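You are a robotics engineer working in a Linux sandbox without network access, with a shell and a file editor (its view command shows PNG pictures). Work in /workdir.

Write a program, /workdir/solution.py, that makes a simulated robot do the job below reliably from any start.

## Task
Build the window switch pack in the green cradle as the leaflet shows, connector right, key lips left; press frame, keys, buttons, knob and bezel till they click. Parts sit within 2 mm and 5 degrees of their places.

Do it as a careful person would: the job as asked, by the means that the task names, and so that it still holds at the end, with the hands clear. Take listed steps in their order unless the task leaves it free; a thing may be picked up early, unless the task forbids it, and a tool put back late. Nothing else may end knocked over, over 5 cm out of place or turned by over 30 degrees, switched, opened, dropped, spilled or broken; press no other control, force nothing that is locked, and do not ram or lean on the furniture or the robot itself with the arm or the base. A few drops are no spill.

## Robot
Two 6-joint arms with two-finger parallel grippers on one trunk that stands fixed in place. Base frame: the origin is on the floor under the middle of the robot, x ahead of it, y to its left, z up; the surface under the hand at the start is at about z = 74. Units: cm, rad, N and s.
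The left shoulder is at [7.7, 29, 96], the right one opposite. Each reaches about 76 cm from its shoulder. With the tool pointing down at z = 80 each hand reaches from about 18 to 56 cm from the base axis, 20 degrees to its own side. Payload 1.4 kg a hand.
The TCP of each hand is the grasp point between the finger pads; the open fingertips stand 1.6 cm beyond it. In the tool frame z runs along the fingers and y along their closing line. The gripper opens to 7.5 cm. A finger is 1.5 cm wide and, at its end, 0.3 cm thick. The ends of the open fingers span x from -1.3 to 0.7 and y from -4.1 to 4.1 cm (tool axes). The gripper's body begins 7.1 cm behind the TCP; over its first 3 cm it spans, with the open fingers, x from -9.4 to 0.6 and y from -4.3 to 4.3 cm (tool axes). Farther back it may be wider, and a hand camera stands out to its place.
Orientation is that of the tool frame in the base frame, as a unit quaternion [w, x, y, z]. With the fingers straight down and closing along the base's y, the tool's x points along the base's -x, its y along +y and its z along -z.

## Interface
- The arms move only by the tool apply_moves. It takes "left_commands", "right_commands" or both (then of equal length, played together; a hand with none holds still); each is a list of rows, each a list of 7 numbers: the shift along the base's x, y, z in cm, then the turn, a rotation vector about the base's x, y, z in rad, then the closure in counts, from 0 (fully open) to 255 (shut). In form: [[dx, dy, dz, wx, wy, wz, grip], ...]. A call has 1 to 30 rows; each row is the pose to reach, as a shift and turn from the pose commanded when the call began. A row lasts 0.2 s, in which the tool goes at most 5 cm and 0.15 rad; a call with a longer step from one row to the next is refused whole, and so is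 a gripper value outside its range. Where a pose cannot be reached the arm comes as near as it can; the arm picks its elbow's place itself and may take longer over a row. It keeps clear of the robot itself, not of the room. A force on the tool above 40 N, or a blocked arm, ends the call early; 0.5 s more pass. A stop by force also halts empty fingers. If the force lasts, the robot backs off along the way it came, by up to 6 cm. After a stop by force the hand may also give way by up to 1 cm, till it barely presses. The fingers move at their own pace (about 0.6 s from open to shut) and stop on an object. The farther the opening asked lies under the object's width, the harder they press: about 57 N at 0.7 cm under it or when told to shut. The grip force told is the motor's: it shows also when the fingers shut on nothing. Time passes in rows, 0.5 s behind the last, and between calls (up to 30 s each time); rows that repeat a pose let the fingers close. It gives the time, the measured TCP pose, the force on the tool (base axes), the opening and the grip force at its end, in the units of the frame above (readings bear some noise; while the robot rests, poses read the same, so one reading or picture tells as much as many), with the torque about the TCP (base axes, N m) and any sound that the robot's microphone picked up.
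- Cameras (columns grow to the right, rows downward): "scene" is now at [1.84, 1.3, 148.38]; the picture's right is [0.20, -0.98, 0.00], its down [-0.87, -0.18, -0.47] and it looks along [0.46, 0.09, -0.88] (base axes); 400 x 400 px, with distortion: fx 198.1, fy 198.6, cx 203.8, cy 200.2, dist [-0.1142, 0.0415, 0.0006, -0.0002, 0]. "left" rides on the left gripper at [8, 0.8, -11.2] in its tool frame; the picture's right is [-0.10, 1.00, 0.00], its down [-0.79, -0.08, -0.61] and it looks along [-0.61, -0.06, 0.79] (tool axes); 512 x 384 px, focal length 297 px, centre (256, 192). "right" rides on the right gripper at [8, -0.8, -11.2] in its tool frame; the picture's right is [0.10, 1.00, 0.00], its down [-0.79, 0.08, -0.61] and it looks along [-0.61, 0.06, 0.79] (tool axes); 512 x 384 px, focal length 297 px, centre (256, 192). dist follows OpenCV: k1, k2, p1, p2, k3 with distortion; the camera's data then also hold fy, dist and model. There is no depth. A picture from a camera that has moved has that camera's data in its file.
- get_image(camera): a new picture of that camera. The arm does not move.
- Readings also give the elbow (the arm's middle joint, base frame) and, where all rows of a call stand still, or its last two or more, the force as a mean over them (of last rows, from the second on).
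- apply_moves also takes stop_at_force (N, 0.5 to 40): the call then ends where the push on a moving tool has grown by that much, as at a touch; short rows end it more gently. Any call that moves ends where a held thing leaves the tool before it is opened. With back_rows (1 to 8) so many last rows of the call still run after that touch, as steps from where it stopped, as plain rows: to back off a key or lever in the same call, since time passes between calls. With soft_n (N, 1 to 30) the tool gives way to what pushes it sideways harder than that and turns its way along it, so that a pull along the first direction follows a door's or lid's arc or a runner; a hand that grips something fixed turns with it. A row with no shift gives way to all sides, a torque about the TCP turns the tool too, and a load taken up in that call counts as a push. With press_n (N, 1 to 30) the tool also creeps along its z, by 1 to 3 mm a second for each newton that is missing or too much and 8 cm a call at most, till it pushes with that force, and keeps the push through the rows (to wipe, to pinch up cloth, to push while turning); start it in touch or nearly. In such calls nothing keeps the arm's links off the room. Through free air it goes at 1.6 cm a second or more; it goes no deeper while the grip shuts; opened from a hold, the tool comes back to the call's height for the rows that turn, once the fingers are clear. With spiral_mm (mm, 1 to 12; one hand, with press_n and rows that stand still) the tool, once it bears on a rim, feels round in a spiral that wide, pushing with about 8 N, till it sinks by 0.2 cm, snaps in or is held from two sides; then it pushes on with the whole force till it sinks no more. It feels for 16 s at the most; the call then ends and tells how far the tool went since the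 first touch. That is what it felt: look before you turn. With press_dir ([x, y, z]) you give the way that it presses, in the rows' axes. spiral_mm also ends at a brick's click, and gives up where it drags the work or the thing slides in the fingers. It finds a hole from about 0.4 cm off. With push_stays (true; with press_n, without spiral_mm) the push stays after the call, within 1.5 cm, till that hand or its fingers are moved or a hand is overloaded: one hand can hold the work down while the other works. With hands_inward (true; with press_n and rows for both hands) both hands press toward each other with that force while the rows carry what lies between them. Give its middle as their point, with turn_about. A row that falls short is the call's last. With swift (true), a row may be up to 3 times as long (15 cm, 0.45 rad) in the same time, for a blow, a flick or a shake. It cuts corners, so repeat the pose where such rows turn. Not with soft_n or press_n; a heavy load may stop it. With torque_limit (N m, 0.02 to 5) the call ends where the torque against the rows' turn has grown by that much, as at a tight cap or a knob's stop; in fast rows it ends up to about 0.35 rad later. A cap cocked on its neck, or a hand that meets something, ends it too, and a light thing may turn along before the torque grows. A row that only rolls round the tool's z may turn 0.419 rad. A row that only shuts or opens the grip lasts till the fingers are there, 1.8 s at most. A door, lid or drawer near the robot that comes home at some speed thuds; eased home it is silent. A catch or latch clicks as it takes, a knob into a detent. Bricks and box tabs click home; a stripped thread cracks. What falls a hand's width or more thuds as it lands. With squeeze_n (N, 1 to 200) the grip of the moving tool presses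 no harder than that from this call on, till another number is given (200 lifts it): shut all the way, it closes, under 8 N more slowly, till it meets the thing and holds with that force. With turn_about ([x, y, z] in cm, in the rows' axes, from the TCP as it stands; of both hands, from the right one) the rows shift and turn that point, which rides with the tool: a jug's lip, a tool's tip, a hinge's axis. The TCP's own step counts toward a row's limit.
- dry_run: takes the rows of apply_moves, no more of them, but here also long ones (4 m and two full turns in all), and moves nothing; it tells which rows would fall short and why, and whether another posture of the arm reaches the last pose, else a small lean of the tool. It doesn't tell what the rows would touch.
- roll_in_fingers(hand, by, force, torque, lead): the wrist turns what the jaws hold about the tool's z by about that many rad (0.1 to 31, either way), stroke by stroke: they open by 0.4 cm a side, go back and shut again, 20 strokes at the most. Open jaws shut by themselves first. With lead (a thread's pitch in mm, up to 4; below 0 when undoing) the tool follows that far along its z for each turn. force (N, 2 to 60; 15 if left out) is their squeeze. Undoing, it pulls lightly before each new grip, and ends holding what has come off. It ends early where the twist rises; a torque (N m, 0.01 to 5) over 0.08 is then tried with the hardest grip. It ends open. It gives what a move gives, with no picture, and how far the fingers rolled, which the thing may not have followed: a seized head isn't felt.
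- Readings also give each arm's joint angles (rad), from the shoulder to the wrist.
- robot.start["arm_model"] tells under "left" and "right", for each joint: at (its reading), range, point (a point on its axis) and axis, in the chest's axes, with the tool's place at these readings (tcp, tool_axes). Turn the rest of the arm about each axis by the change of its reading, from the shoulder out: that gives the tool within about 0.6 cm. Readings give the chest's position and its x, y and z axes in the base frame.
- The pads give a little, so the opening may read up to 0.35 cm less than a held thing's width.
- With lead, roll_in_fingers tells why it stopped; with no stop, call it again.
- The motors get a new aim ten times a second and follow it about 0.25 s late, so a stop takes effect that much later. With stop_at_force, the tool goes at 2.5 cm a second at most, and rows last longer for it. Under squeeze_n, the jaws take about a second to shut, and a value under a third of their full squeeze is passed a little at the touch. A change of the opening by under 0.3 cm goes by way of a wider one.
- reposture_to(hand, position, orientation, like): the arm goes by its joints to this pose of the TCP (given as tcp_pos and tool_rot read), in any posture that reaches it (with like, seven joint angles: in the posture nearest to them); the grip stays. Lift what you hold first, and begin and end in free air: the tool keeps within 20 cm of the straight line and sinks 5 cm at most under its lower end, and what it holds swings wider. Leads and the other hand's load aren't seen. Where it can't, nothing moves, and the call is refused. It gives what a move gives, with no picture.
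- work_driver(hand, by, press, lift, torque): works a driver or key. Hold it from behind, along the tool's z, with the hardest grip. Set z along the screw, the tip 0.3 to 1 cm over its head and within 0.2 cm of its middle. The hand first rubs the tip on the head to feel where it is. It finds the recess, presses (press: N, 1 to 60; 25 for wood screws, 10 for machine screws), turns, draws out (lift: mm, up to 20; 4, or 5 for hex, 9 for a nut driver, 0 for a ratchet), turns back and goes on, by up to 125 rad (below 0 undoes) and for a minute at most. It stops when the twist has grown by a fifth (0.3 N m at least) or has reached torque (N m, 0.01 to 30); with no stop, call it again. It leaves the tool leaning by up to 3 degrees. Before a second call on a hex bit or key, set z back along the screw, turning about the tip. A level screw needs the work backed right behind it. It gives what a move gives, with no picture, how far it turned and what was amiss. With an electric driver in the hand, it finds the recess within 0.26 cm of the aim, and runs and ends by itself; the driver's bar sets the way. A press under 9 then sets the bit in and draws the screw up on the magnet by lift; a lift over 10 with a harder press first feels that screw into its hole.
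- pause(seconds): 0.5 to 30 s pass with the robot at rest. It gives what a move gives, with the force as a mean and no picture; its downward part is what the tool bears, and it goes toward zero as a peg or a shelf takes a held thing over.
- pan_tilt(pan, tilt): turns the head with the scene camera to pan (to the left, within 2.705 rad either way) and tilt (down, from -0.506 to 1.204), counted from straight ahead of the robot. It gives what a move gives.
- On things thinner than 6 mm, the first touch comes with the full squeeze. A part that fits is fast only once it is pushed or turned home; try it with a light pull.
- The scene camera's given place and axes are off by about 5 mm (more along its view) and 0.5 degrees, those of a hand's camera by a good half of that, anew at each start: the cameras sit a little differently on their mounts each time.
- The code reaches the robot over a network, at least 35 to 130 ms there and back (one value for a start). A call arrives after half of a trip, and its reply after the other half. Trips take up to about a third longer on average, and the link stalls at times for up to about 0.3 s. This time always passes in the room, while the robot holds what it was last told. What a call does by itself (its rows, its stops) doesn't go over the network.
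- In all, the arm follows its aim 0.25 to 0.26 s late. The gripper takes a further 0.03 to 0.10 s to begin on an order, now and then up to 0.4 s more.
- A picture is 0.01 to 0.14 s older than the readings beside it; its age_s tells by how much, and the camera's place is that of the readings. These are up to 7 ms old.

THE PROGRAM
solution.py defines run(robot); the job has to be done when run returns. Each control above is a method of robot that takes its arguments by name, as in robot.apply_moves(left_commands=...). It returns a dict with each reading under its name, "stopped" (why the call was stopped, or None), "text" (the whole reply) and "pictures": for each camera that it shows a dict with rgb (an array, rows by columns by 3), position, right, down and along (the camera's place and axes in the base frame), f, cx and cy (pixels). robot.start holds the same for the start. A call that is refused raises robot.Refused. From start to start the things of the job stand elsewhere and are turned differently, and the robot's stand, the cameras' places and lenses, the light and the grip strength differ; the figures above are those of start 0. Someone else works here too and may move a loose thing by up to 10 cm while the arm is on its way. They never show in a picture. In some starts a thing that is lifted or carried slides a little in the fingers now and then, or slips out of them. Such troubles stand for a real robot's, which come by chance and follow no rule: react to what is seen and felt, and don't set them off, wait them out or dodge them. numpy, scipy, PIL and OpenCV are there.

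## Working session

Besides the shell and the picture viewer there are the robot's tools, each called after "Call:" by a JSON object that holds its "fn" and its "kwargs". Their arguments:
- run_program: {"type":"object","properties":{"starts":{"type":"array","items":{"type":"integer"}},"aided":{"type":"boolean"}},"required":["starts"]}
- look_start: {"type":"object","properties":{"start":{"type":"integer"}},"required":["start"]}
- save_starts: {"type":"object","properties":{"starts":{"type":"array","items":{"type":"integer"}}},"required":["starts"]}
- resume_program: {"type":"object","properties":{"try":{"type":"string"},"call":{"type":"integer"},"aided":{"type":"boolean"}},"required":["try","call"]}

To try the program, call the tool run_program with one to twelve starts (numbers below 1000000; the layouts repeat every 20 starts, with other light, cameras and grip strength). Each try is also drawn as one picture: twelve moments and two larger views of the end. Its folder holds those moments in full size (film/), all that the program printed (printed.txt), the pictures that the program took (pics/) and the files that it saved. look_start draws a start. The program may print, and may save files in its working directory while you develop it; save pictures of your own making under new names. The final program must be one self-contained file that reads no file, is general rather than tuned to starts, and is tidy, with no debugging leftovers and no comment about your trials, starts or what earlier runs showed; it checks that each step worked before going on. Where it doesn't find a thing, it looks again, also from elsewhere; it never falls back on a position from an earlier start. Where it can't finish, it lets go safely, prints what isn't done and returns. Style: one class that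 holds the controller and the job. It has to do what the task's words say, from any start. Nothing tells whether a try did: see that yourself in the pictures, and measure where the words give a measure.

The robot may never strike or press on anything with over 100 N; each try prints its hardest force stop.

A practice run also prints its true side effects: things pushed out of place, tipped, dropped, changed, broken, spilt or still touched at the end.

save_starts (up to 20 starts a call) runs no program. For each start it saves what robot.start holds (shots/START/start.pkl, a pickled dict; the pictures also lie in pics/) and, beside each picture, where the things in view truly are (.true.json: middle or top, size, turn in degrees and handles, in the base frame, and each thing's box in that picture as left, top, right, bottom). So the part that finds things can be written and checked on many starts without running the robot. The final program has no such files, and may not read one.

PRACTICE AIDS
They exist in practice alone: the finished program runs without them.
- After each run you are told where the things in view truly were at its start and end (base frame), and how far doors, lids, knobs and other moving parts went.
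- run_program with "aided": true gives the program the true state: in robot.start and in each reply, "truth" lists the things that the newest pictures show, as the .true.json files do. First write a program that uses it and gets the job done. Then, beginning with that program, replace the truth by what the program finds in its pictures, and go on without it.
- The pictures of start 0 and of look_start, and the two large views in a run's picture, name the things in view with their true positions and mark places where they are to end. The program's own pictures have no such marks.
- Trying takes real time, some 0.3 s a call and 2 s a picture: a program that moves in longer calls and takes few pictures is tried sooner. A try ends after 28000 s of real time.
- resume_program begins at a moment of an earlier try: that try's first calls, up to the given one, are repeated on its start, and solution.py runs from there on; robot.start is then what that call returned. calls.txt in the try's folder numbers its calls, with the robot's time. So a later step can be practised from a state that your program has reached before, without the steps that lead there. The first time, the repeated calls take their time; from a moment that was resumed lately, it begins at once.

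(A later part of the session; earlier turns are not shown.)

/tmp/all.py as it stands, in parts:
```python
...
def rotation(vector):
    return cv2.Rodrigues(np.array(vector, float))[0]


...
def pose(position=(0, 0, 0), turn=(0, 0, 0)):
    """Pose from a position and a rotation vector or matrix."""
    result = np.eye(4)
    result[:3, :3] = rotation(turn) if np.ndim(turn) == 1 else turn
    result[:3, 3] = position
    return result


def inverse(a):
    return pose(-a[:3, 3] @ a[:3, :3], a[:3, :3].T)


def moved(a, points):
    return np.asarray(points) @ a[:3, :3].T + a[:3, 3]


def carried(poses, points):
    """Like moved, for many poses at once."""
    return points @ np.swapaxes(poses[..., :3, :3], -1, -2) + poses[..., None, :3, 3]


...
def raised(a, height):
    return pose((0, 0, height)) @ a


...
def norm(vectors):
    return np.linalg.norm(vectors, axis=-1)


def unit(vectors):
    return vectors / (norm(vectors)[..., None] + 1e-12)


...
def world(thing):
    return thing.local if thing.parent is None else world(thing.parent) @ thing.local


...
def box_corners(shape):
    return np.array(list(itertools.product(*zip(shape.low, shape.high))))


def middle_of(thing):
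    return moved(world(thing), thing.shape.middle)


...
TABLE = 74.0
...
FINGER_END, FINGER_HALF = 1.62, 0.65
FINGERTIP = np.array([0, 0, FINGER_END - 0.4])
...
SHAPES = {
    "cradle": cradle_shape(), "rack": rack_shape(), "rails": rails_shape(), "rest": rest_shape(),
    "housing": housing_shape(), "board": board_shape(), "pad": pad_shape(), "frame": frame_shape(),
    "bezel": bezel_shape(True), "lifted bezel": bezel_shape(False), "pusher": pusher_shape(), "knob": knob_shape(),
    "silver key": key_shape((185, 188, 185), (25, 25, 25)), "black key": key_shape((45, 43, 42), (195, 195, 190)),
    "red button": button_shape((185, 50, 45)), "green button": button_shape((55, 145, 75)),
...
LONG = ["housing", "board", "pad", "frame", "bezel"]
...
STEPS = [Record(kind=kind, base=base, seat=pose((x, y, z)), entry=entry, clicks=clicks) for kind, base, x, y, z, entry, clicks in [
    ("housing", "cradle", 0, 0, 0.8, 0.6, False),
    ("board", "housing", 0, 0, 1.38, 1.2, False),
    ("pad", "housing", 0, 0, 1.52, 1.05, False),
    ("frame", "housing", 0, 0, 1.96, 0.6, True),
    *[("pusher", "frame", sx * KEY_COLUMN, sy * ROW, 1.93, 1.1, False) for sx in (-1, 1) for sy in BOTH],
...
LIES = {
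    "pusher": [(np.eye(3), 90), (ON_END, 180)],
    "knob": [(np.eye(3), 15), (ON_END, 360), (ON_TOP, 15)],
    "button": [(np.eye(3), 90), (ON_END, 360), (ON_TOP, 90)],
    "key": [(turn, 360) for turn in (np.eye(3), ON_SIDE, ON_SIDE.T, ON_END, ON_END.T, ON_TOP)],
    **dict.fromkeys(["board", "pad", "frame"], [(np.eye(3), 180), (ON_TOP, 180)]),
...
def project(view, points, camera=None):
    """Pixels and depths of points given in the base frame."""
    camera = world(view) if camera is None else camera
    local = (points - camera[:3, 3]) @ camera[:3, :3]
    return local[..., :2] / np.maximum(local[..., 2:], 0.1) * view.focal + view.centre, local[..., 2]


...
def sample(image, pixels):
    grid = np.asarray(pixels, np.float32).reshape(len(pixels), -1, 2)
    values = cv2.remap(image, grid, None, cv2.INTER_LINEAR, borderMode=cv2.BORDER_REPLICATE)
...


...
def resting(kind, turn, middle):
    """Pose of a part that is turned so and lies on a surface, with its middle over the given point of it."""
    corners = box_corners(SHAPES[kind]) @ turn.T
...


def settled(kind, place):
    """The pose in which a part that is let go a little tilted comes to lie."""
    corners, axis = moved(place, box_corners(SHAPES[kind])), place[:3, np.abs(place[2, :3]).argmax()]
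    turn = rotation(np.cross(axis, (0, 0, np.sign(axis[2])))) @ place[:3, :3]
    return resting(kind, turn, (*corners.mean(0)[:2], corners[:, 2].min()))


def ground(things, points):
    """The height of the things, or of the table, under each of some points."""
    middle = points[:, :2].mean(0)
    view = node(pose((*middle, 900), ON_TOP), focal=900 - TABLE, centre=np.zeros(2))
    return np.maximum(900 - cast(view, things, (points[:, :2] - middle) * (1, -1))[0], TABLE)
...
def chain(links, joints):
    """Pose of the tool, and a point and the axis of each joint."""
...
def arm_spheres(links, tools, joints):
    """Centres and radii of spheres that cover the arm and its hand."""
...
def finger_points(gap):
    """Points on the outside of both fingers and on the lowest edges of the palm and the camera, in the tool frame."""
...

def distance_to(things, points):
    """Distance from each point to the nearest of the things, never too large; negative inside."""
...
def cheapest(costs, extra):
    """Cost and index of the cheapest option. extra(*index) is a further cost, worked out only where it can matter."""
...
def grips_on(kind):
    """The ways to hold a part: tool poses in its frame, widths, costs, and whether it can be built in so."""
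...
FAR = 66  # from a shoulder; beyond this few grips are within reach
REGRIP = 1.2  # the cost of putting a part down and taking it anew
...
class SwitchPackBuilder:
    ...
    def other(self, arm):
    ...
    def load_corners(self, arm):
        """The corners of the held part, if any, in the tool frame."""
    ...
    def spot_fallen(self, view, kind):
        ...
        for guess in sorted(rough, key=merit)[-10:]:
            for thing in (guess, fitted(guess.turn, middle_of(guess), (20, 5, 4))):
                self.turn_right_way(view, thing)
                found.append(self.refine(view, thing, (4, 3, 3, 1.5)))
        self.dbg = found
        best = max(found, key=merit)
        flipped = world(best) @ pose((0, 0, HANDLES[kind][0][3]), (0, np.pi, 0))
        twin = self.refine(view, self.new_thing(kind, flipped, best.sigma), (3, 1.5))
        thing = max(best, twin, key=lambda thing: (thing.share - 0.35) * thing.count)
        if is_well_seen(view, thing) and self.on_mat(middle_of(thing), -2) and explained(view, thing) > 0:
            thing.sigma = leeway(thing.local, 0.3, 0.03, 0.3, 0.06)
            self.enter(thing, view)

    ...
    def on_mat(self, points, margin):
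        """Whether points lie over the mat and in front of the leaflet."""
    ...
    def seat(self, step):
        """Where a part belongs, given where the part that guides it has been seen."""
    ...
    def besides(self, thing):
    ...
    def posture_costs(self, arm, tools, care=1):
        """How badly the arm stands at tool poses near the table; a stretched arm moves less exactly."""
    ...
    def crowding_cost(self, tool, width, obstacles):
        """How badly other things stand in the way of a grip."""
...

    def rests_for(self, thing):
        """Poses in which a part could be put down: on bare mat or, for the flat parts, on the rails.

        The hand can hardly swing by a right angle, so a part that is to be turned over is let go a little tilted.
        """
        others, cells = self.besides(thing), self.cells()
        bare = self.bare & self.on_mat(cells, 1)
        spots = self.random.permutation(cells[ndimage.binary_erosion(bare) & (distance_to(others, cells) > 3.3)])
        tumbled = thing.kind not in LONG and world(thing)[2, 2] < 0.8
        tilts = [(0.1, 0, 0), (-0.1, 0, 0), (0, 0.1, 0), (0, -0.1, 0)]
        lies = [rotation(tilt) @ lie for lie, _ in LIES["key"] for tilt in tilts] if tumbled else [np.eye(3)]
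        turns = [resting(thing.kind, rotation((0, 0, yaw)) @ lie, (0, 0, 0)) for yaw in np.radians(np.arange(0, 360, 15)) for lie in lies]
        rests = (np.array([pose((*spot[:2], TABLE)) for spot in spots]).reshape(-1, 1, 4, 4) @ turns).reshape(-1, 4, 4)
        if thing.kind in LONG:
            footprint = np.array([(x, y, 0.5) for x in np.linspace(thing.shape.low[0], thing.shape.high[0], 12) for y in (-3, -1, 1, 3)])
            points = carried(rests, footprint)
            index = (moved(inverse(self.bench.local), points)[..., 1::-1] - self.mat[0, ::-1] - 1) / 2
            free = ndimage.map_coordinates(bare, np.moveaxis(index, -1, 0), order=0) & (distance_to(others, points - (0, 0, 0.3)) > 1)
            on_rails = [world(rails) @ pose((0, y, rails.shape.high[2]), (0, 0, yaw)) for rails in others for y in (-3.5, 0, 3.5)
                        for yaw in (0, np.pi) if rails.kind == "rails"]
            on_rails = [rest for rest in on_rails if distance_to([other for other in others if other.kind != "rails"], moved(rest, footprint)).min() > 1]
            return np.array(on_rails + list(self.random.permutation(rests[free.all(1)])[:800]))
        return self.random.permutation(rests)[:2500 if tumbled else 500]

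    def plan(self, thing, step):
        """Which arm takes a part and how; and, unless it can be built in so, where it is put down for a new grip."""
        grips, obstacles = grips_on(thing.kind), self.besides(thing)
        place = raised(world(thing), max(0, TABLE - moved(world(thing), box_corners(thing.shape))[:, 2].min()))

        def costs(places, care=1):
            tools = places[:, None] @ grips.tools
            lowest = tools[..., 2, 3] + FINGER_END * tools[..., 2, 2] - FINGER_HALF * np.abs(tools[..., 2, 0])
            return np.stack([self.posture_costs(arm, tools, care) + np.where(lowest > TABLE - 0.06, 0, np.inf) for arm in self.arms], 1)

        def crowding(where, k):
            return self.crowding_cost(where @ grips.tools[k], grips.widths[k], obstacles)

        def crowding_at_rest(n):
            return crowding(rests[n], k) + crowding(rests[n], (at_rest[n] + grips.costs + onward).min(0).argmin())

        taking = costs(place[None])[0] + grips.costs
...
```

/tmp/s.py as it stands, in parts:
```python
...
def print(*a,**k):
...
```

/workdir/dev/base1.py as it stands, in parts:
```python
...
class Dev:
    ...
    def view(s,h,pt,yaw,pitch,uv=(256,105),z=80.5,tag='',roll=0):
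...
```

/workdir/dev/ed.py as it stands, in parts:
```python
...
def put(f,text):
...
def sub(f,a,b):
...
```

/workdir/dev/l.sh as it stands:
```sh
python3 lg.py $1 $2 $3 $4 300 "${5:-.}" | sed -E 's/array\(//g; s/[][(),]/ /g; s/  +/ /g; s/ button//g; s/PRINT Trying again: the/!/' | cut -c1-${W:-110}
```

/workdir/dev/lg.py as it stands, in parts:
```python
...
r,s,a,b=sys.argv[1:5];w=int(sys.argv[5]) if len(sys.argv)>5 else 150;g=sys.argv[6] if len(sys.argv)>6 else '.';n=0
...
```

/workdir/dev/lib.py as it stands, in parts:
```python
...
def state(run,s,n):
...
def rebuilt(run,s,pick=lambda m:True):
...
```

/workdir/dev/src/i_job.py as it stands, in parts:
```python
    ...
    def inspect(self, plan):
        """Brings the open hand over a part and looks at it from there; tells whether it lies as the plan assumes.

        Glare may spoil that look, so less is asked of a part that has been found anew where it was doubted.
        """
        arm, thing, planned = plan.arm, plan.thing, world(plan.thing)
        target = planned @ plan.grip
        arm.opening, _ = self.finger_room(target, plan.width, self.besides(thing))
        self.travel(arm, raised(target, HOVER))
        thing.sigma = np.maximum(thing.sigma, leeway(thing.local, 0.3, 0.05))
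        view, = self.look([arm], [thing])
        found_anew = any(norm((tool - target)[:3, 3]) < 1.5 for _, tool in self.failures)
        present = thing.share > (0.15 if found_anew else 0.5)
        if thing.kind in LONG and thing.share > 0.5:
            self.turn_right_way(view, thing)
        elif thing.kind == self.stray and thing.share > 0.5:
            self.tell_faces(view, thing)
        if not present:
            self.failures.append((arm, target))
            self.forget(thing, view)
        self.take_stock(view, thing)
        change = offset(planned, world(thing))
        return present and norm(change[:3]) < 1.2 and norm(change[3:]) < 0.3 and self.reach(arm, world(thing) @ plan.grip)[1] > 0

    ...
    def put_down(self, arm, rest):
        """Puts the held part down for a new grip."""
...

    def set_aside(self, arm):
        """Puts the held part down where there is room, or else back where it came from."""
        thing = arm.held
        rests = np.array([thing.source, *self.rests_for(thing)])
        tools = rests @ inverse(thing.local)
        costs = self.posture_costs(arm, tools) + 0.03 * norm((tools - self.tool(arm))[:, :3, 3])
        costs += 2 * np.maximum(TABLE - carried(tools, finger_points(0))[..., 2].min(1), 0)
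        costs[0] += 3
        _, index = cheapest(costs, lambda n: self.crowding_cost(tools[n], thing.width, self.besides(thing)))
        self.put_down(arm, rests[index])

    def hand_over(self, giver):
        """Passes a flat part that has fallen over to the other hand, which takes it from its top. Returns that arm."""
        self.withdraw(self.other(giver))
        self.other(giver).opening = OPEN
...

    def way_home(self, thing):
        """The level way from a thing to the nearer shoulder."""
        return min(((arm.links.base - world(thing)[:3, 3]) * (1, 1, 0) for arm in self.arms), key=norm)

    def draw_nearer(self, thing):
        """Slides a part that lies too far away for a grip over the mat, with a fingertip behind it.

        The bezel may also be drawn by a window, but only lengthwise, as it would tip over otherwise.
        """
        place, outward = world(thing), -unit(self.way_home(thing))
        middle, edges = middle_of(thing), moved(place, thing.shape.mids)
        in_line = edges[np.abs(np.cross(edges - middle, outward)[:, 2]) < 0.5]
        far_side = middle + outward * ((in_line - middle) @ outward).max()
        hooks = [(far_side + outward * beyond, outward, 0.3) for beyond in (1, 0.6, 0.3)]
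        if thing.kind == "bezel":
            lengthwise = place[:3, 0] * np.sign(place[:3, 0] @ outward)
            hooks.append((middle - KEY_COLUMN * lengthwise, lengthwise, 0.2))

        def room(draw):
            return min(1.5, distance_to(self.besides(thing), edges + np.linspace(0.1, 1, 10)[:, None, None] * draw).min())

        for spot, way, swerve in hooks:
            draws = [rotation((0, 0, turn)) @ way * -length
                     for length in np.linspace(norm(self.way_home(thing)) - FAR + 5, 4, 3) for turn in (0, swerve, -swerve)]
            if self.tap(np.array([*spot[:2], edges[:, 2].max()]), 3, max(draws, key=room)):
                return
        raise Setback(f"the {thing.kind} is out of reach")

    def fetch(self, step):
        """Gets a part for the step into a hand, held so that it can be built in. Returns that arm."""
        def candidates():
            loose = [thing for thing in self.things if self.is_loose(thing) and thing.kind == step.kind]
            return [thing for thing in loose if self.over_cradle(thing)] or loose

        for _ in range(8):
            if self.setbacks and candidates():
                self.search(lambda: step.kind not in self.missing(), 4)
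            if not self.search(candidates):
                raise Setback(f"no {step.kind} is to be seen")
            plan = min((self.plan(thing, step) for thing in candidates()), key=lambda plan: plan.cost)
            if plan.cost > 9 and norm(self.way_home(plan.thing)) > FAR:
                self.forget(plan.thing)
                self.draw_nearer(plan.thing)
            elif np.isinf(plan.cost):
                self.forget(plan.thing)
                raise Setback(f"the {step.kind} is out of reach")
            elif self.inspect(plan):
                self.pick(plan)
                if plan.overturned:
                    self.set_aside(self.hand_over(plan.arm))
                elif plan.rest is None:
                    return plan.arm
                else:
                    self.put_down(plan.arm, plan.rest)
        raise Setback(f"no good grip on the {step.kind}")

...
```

```bash
cd /workdir/dev && sh l.sh 26 12 49 110 'plan|PRINT|fallen|gap|TAP' | head -14; echo;  sh l.sh 26 12 165 245 'plan|PRINT|fallen|gap|TAP|put|GAVE' | head -8; echo; W=200 sh l.sh 26 12 308 345 | head -20
```

```text
fallen housing@ -3.7 -5.1 1.2 -155/9 s.81x226
plan housing@ -3.7 -5.1 1.2 -155/9 s.81x226 'right' 29 6.3 True 
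fallen housing@ -12.2 -8.7 3.6 -96/178 s.56x56
fallen housing@ 8.5 10.2 -0 -179/0 s.80x101
plan housing@ 8.5 10.2 -0 -179/0 s.80x101 'left' -5 6.5 True 
fallen housing@ -20.1 2 2.8 176/175 s.83x37
fallen housing@ 9 11.1 -0 1/0 s.88x60
plan housing@ 9 11.1 -0 1/0 s.88x60 'left' 35 3.2 False 
! fingers have not caught the housing.
plan housing@ 8.6 11 .3 1/0 s.56x171 'left' 45 3.0 False 
! fingers have not caught the housing.
plan housing@ 8.8 11.2 .2 1/1 s.55x59 'left' 50 3.2 False 
! fingers have not caught the housing.
plan housing@ 8.6 11 .6 -1/3 s.58x138 'left' 48 3.7 False 

gap 167 4.28 4.4 2.2 -0 -.1 -0 -.1 0 
plan board@ -22.1 6.9 0 -180/0 s1.00x101 'left' -30 inf False 
! board is out of reach.
fallen board@ -22 6.9 0 -180/0 s.76x223
plan board@ -22 6.9 0 -180/0 s.76x223 'left' -30 inf False 
! board is out of reach.
fallen board@ -1.8 2.7 1.5 -180/180 s.68x77
fallen board@ -7.6 -28.4 0 180/0 s.44x168

look#312 l -.5 -1.2 .2 .1 -.1 -0 kno.05 *fra.58
gap 314 4.93 5.0 -2 0 -.2 0 .2 0 
HANDED 317
! 318 apply_moves {'the left forearm leant on something up to 8 N': ''}
! 319 apply_moves {'the left forearm leant on something up to 42 N': '' 'hardest press of base trunk or arm so far': '37 N' 'stops so far': 1 'stopped': 'stopped in row 14 left hand : the arm was bloc
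! left arm stopped short: stopped in row 14 left hand : the arm was blocked forearm on something outside ; the commanded pose is now the measured one.
! 320 pause {'the left forearm leant on something up to 5 N': '' 'hardest press of base trunk or arm so far': '37 N' 'stops so far': 1}
! 321 apply_moves {'hardest press of base trunk or arm so far': '37 N' 'stops so far': 1}
! 322 reposture_to {'hardest press of base trunk or arm so far': '37 N' 'stops so far': 1}
! 323 apply_moves {'the left forearm leant on something up to 29 N': '' 'hardest press of base trunk or arm so far': '37 N' 'stops so far': 2 'stopped': 'stopped in row 20 left hand : the arm was bloc
! left arm stopped short: stopped in row 20 left hand : the arm was blocked forearm on something outside ; the commanded pose is now the measured one.
! 324 pause {'the left forearm leant on something up to 6 N': '' 'hardest press of base trunk or arm so far': '37 N' 'stops so far': 2}
! 325 apply_moves {'hardest press of base trunk or arm so far': '37 N' 'stops so far': 2}
! 326 reposture_to {'hardest press of base trunk or arm so far': '37 N' 'stops so far': 2}
! 327 apply_moves {'the left forearm leant on something up to 34 N': '' 'hardest press of base trunk or arm so far': '37 N' 'stops so far': 3 'stopped': 'stopped in row 8 left hand : the arm was block
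! left arm stopped short: stopped in row 8 left hand : the arm was blocked forearm on something outside ; the commanded pose is now the measured one.
! 328 pause {'the left forearm leant on something up to 21 N': '' 'hardest press of base trunk or arm so far': '37 N' 'stops so far': 3}
! 329 apply_moves {'the left forearm leant on something up to 17 N': '' 'hardest press of base trunk or arm so far': '37 N' 'stops so far': 3}
! 330 reposture_to {'the left forearm leant on something up to 7 N': '' 'hardest press of base trunk or arm so far': '37 N' 'stops so far': 3}
! 331 apply_moves {'the left forearm leant on something up to 39 N': '' 'hardest press of base trunk or arm so far': '37 N' 'stops so far': 4 'stopped': 'stopped in row 8 left hand : the arm was block
```

```bash
cd /workdir/dev && cat > t2.py <<'E'
from lib import *
for b,m,V in rebuilt(26,12,lambda m:m['n']==312): break
for n in (314,317,318,319,323,327):
    s=state(26,12,n);a=s.arms[0];T=chain(a.links,a.joints)[0];c,r=arm_spheres(a.links,T,a.joints)
    print(n,a.joints,T[:3,3].round(),T[:3,2],'elbow',c[8].round(),'wrist',c[13].round(),[(distance_to([w],c)-r)[8:14].min().round(1) for w in b.room])
for st in range(8,14):
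    ns=[int(l.split()[1]) for l in os.popen(f'python3 lg.py 26 {st} 0 9999 100 HANDED')]
    print(st,[tuple(float(chain(a.links,a.joints)[0][2,2].round(1)) for a in state(26,st,n-3).arms) for n in ns])
E
python3 t2.py
```

```text
314 [-0.09  0.68  2.23 -0.81  0.57  1.83] [49. 18. 89.] [ 0.54 -0.79 -0.27] elbow [ 24.  32. 117.] wrist [36. 33. 94.] [np.float64(16.4), np.float64(12.5), np.float64(64.1), np.float64(36.8)]
317 [-0.09  0.68  2.23 -0.81  0.57  1.83] [49. 18. 89.] [ 0.54 -0.79 -0.27] elbow [ 25.  32. 117.] wrist [36. 33. 94.] [np.float64(16.4), np.float64(12.5), np.float64(64.0), np.float64(36.8)]
318 [ 0.46  1.72  0.62 -1.51  1.58  2.04] [64. -3. 97.] [ 0.66 -0.32  0.68] elbow [31. 17. 92.] wrist [51.  8. 79.] [np.float64(11.1), np.float64(12.6), np.float64(35.9), np.float64(44.0)]
319 [ 0.48  1.87  0.3  -1.5   1.74  2.04] [ 62.  -1. 100.] [ 0.62 -0.14  0.77] elbow [30. 17. 88.] wrist [51.  6. 79.] [np.float64(8.9), np.float64(13.3), np.float64(34.7), np.float64(44.7)]
323 [ 0.5   1.86  0.3  -1.5   1.75  2.04] [ 62.  -2. 101.] [ 0.61 -0.14  0.78] elbow [30. 17. 89.] wrist [51.  6. 80.] [np.float64(8.9), np.float64(14.2), np.float64(34.2), np.float64(45.4)]
327 [ 0.52  1.77  0.5  -1.52  1.74  2.04] [62. -4. 99.] [ 0.67 -0.19  0.72] elbow [30. 16. 91.] wrist [50.  5. 79.] [np.float64(9.6), np.float64(15.3), np.float64(34.5), np.float64(46.7)]
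8 [(-0.0, -0.2), (0.1, -0.3), (0.1, -0.0), (-0.0, 0.0)]
9 [(-0.0, -0.3), (-0.1, 0.1), (-0.2, -0.3), (-0.4, 0.2), (0.1, -0.3), (0.1, -0.3)]
10 [(-0.2, -0.1), (-0.2, 0.1)]
11 [(-0.2, -0.0), (-0.2, -0.0), (-0.2, -0.1), (0.3, -0.4)]
12 [(-0.0, -0.4), (-0.4, -0.3), (-0.3, 0.1), (-0.2, -0.3), (-0.3, -0.4), (-0.3, -0.6)]
13 [(-0.2, -0.3), (-0.0, -0.6), (-0.3, -0.4), (0.0, -0.4)]
```

```bash
cd /workdir/dev && sh l.sh 26 10 236 300 'look|fallen' | paste - - | cut -c1-150 | sed -E 's/ [lr] [-0-9. ]+/ /g' | head -10;  sh l.sh 26 8 449 500 'look|fallen' | paste - - | cut -c1-150 | sed -E 's/ [lr] [-0-9. ]+/ /g'| head -8
```

```text
look#239 r -.5 .7 -.3 -0 -0 0 *cra.81 pad.57 *bez.14	look#242 kno.14
fallen bezel@ -32.7 22.7 3.1 -92/103 s.41x147	look#244 kno.50 hou.53
fallen bezel@ -2.7 11.5 .8 -175/13 s.69x153	look#246 
fallen bezel@ 0 -.7 2.9 -180/176 s.73x16	look#248 
fallen bezel@ 5.4 -1.5 1.5 119/12 s.57x259	look#252 kno.32 hou.42
fallen bezel@ 5.4 -1.8 1.5 119/11 s.67x260	look#254 pad.56
fallen bezel@ .3 -.2 1.8 180/175 s.36x260	look#256 
fallen bezel@ -7.7 -26.5 3.2 6/101 s.62x58	look#258 hou.59
fallen bezel@ 7.2 -5.4 1.7 120/11 s.54x231	look#262 hou.52
fallen bezel@ 5.6 -1.7 1.6 119/12 s.63x158	look#266 
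look#452 r .1 -.1 -0 0 -0 -0 *cra.67 fra.28 *bez.25	look#455 blu.31
fallen bezel@ -2.3 -.9 3.6 -175/17 s.60x63	look#457 
fallen bezel@ .4 .7 5.9 -29/90 s.00x0	look#459 
fallen bezel@ -.6 2.8 2.2 138/19 s.76x193	look#461 fra.54
fallen bezel@ -.7 2.7 2 137/21 s.56x260	look#465 
fallen bezel@ -35.1 33.6 .2 89/2 s.42x124	look#467 blu.47
fallen bezel@ -3.8 5.5 1.5 138/20 s.63x185	look#469 fra.35
fallen bezel@ 3.3 -3 5.5 -0/97 s.44x119	look#471 fra.59
```

```bash
cd /workdir/dev && cat > t.py <<'E'
from ed import *
put('h','''
    def rests_for(self, thing):
        """Poses in which a part could be put down, on the mat or, for the flat parts, on the rails; and a cost for each.

        Mat that has not been seen to be bare is the last resort.
        """
        others, cells, shape = self.besides(thing), self.cells(), thing.shape
        spots = cells[self.on_mat(cells, 3) & (distance_to(others, cells) > 3.3)]
        turns = [resting(thing.kind, rotation((0, 0, yaw)) @ lie, (0, 0, 0)) for yaw in np.radians(np.arange(0, 360, 15))
                 for lie, _ in LIES["key"][:6 if has_tumbled(thing) else 1]]
        rests = self.random.permutation((np.array([pose((*spot[:2], TABLE)) for spot in spots])[:, None] @ turns).reshape(-1, 4, 4))
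        grid = [np.linspace(shape.low[0], shape.high[0], 12), (-3, -1, 1, 3)] if thing.kind in LONG else [(-1.5, 0, 1.5)] * 2
        footprint = np.array(list(itertools.product(*grid, [0.5])))
        points = carried(rests, footprint)
        index = (moved(inverse(self.bench.local), points)[..., 1::-1] - self.mat[0, ::-1] - 1) / 2
        bare = ndimage.map_coordinates(self.bare, np.moveaxis(index, -1, 0), order=0).all(1)
        free, on_rails, count = self.on_mat(points, 1).all(1), [], 1500 if has_tumbled(thing) else 600
        if thing.kind in LONG:
            free &= distance_to(others, points - (0, 0, 0.3)).min(1) > 1
            on_rails = [world(rails) @ pose((0, y, rails.shape.high[2]), (0, 0, yaw)) for rails in others for y in (-3.5, 0, 3.5)
                        for yaw in (0, np.pi) if rails.kind == "rails"]
            on_rails = [rest for rest in on_rails
                        if distance_to([other for other in others if other.kind != "rails"], moved(rest, footprint)).min() > 1]
        sure = [*on_rails, *rests[free & bare][:count]]
        rests = np.array([*sure, *rests[free & ~bare][:count // 2]]).reshape(-1, 4, 4)
        by_wall = np.maximum(11 - distance_to(self.room[1:], rests[:, :3, 3]), 0)
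        return rests, 0.2 * by_wall + 5 * (np.arange(len(rests)) >= len(sure))

    def plan(self, thing, step):
        """Which arm takes a part and how; and, unless it can be built in so, where it is put down for a new grip.

        The hand can hardly swing by a right angle, so a part that has tumbled is let go a little tilted.
        """
        grips, obstacles = grips_on(thing.kind), self.besides(thing)
        place = raised(world(thing), max(0, TABLE - moved(world(thing), box_corners(thing.shape))[:, 2].min()))

        def costs(places, care=1, tilt=np.eye(4)):
            tools = places[:, None] @ (grips.tools @ tilt)
            lowest = tools[..., 2, 3] + FINGER_END * tools[..., 2, 2] - FINGER_HALF * np.abs(tools[..., 2, 0])
            return np.stack([self.posture_costs(arm, tools, care) + np.where(lowest > TABLE - 0.06, 0, np.inf) for arm in self.arms], 1)

        def crowding(where, k):
            return self.crowding_cost(where @ grips.tools[k], grips.widths[k], obstacles)

        def crowding_at_rest(n):
            return crowding(rests[n], k) + crowding(rests[n], (retaking[n] + onward).min(0).argmin())

        taking = costs(place[None])[0] + grips.costs
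        for arm, tool in self.failures:
            taking[int(arm is self.arms[1])] += np.exp(-((place @ grips.tools - tool) ** 2 @ (8, 8, 8, 0.1)).sum(1))
        overturned, rest = thing.kind in LONG and place[2, 2] < 0.6, None
        direct = costs(self.seat(step)[None], 3)[0] + np.where(grips.final, 0, np.inf)
        onward = direct = np.zeros_like(direct) if overturned else direct
        cost, (side, k) = cheapest(taking + direct, lambda _, k: crowding(place, k))
        if not overturned and cost > direct.min() + REGRIP + taking.min():
            rests, doubts = self.rests_for(thing)
            tilt = pose(FINGERTIP, (0, -0.1 * has_tumbled(thing), 0)) @ pose(-FINGERTIP)
            retaking = costs(rests) + grips.costs
            putting = costs(rests, 1, tilt) if has_tumbled(thing) else retaking - grips.costs
            for _ in range(4):
                via = REGRIP + putting + (2 * doubts + (retaking + onward).min((1, 2)))[:, None, None]
                onward = np.minimum(direct, via.min(0, initial=np.inf))
            cost, (side, k) = cheapest(taking + onward, lambda _, k: crowding(place, k))
            if onward[side, k] < direct[side, k]:
                rest = rests[cheapest(via[:, side, k], crowding_at_rest)[1]] @ grips.tools[k] @ tilt @ inverse(grips.tools[k])
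        return Record(thing=thing, arm=self.arms[side], grip=grips.tools[k], width=grips.widths[k], overturned=overturned,
                      rest=rest, cost=cost)
''')
put('d','''
def settled(kind, place):
    """The pose in which a part that is let go a little tilted comes to lie."""
    corners, axis = moved(place, box_corners(SHAPES[kind])), place[:3, np.abs(place[2, :3]).argmax()]
    turn = rotation(np.cross(axis, (0, 0, np.sign(axis[2])))) @ place[:3, :3]
    return resting(kind, turn, (*corners.mean(0)[:2], corners[:, 2].min()))


def has_tumbled(thing):
    return thing.kind not in LONG and world(thing)[2, 2] < 0.8
''')
put('d','''
def is_well_seen(view, thing, least_share=0.7):
    """Whether most of a large thing is in the picture, and its fit agrees with it."""
    in_view = sample(view.usable, project(view, moved(world(thing), thing.shape.mids))[0]).mean()
    return thing.share > least_share and thing.count > 45 and in_view > 0.6
''')
sub('g','''(thing.share - 0.35) * thing.count)
        if is_well_seen(view, thing) and self''','''(thing.share - 0.45) * thing.count)
        least_share = 0.55 if thing.count > 180 else 0.7
        if is_well_seen(view, thing, least_share) and self''')
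sub('i','''        elif thing.kind == self.stray and thing.share > 0.5:''','''        elif thing.kind == self.stray and thing.share > 0.5 and unit(world(view)[:3, 3] - middle_of(thing))[2] > 0.45:''')
put('i','''
    def set_aside(self, arm):
        """Puts the held part down where there is room, or else back where it came from."""
        thing = arm.held
        rests, doubts = self.rests_for(thing)
        rests = np.array([thing.source, *rests])
        tools = rests @ inverse(thing.local)
        costs = self.posture_costs(arm, tools) + 0.03 * norm((tools - self.tool(arm))[:, :3, 3]) + np.r_[3, doubts]
        costs += 2 * np.maximum(TABLE - carried(tools, finger_points(0))[..., 2].min(1), 0)
        cost, index = cheapest(costs, lambda n: self.crowding_cost(tools[n], thing.width, self.besides(thing)))
        if np.isinf(cost):
            return self.put_down(arm, raised(world(thing), TABLE - moved(self.tool(arm), self.load_corners(arm))[:, 2].min()))
        self.put_down(arm, rests[index])
''')
sub('i','''if plan.cost > 9 and norm(self.way_home(plan.thing)) > FAR:''','''if plan.cost > 9 and self.is_remote(plan.thing):''')
put('i','''
    def way_home(self, thing):
        """The level way from a thing to the nearer shoulder."""
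        return min(((arm.links.base - world(thing)[:3, 3]) * (1, 1, 0) for arm in self.arms), key=norm)

    def is_remote(self, thing):
        return norm(self.way_home(thing)) > FAR or distance_to(self.room[1:], middle_of(thing)) < 5
''')
sub('i','np.linspace(norm(self.way_home(thing)) - FAR + 5, 4, 3) for turn in (0, swerve, -swerve)]','np.linspace(max(norm(self.way_home(thing)) - FAR, 0) + 5, 4, 3) for turn in (0, swerve, -swerve)]')
E
python3 t.py; python3 chk.py; cat > t2.py <<'E'
from lib import *
for s,n0,kind in ((8,560,'knob'),(9,555,'blue button'),(10,405,'black key'),(8,715,'pusher'),(12,175,'board')):
  for b,m,V in rebuilt(26,s,lambda m:m['n']>=n0 and any(t['kind']==kind and (t['pose'][2,2]<.5 or kind in LONG) and not t['held'] for t in m['things'])):
    for thing in b.things:
        if thing.kind==kind and (has_tumbled(thing) or kind in LONG):
            step=next(x for x in STEPS if x.kind==kind);b.base_of=lambda st:b.cradle
            for k in range(5):
                t0=time.time();p=b.plan(thing,step);print(s,m['n'],kind,world(thing)[2,:3],p.arm.name,round(p.cost,2),round(time.time()-t0,1),np.degrees(np.arcsin(-(world(thing)@p.grip)[2,0])).round(),p.rest is not None and (float(np.degrees(np.arcsin(-(p.rest@p.grip)[2,0])).round()),p.rest[2,:3]))
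                if p.rest is None: break
                thing.local=inverse(b.bench.local)@settled(kind,p.rest)
            break
    break
E
python3 t2.py
```

```text
unused: ['os'] ['__init__', 'build']
8 562 knob [-1. -0.  0.] left 3.82 2.8 50.0 (-34.0, array([-0.1,  0. ,  1. ]))
8 562 knob [-0.  0.  1.] left 0.51 0.0 20.0 False
9 559 blue button [ 0.  0. -1.] right 8.31 0.9 50.0 (-34.0, array([-0. ,  1. , -0.1]))
9 559 blue button [-0.  1. -0.] right 4.52 0.9 50.0 (-34.0, array([0. , 0.1, 1. ]))
9 559 blue button [0. 0. 1.] right 1.62 0.0 40.0 False
10 409 black key [-0.11 -0.9   0.42] right 6.63 1.0 25.0 (-34.0, array([-0. , -0.1,  1. ]))
10 409 black key [ 0. -0.  1.] right 0.67 0.0 20.0 False
8 716 pusher [-1.   -0.01  0.  ] right 5.45 1.6 20.0 (26.0, array([-1. , -0. ,  0.1]))
8 716 pusher [-1. -0.  0.] right 4.06 1.5 50.0 (-34.0, array([-0.1,  0. ,  1. ]))
8 716 pusher [-0.  0.  1.] right 2.13 0.5 15.0 (15.0, array([-0.,  0.,  1.]))
8 716 pusher [-0.  0.  1.] left 0.68 0.0 20.0 False
12 178 board [-0. -0.  1.] left 7.19 1.3 0.0 (-0.0, array([0., 0., 1.]))
12 178 board [0. 0. 1.] left 3.43 1.3 10.0 False
```

```bash
cd /workdir/dev && mkdir -p bak/r27 && cp src/*.py bak/r27/ && cat src/*.py tap.py e13.py > ../solution.py; cat sm.sh
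```

```text
#!/bin/bash
# summary of a run's logs
r=$1; shift
for d in ${@:-$(ls -d /workdir/runs/${r}_start* | sed 's/.*start//')}; do echo "## $d"; grep -E "=====|PRINT|TAP|pop|thud|stopped|out of reach|Error" /workdir/runs/${r}_start$d/log.txt | sed -E 's/===== (.{3}).* ([0-9]+) ([0-9]+)\.[0-9]*/\1\2/; s/PRINT (Trying again: )?(the )?/! /; s/ +/ /g; s/TAP ([0-9]+).*/TAP\1/' | cut -c1-70 | uniq -c | sed -E 's/^ *1 //; s/^ *([0-9]+) /\1x /' | tr '\n' ' '; echo; done
```

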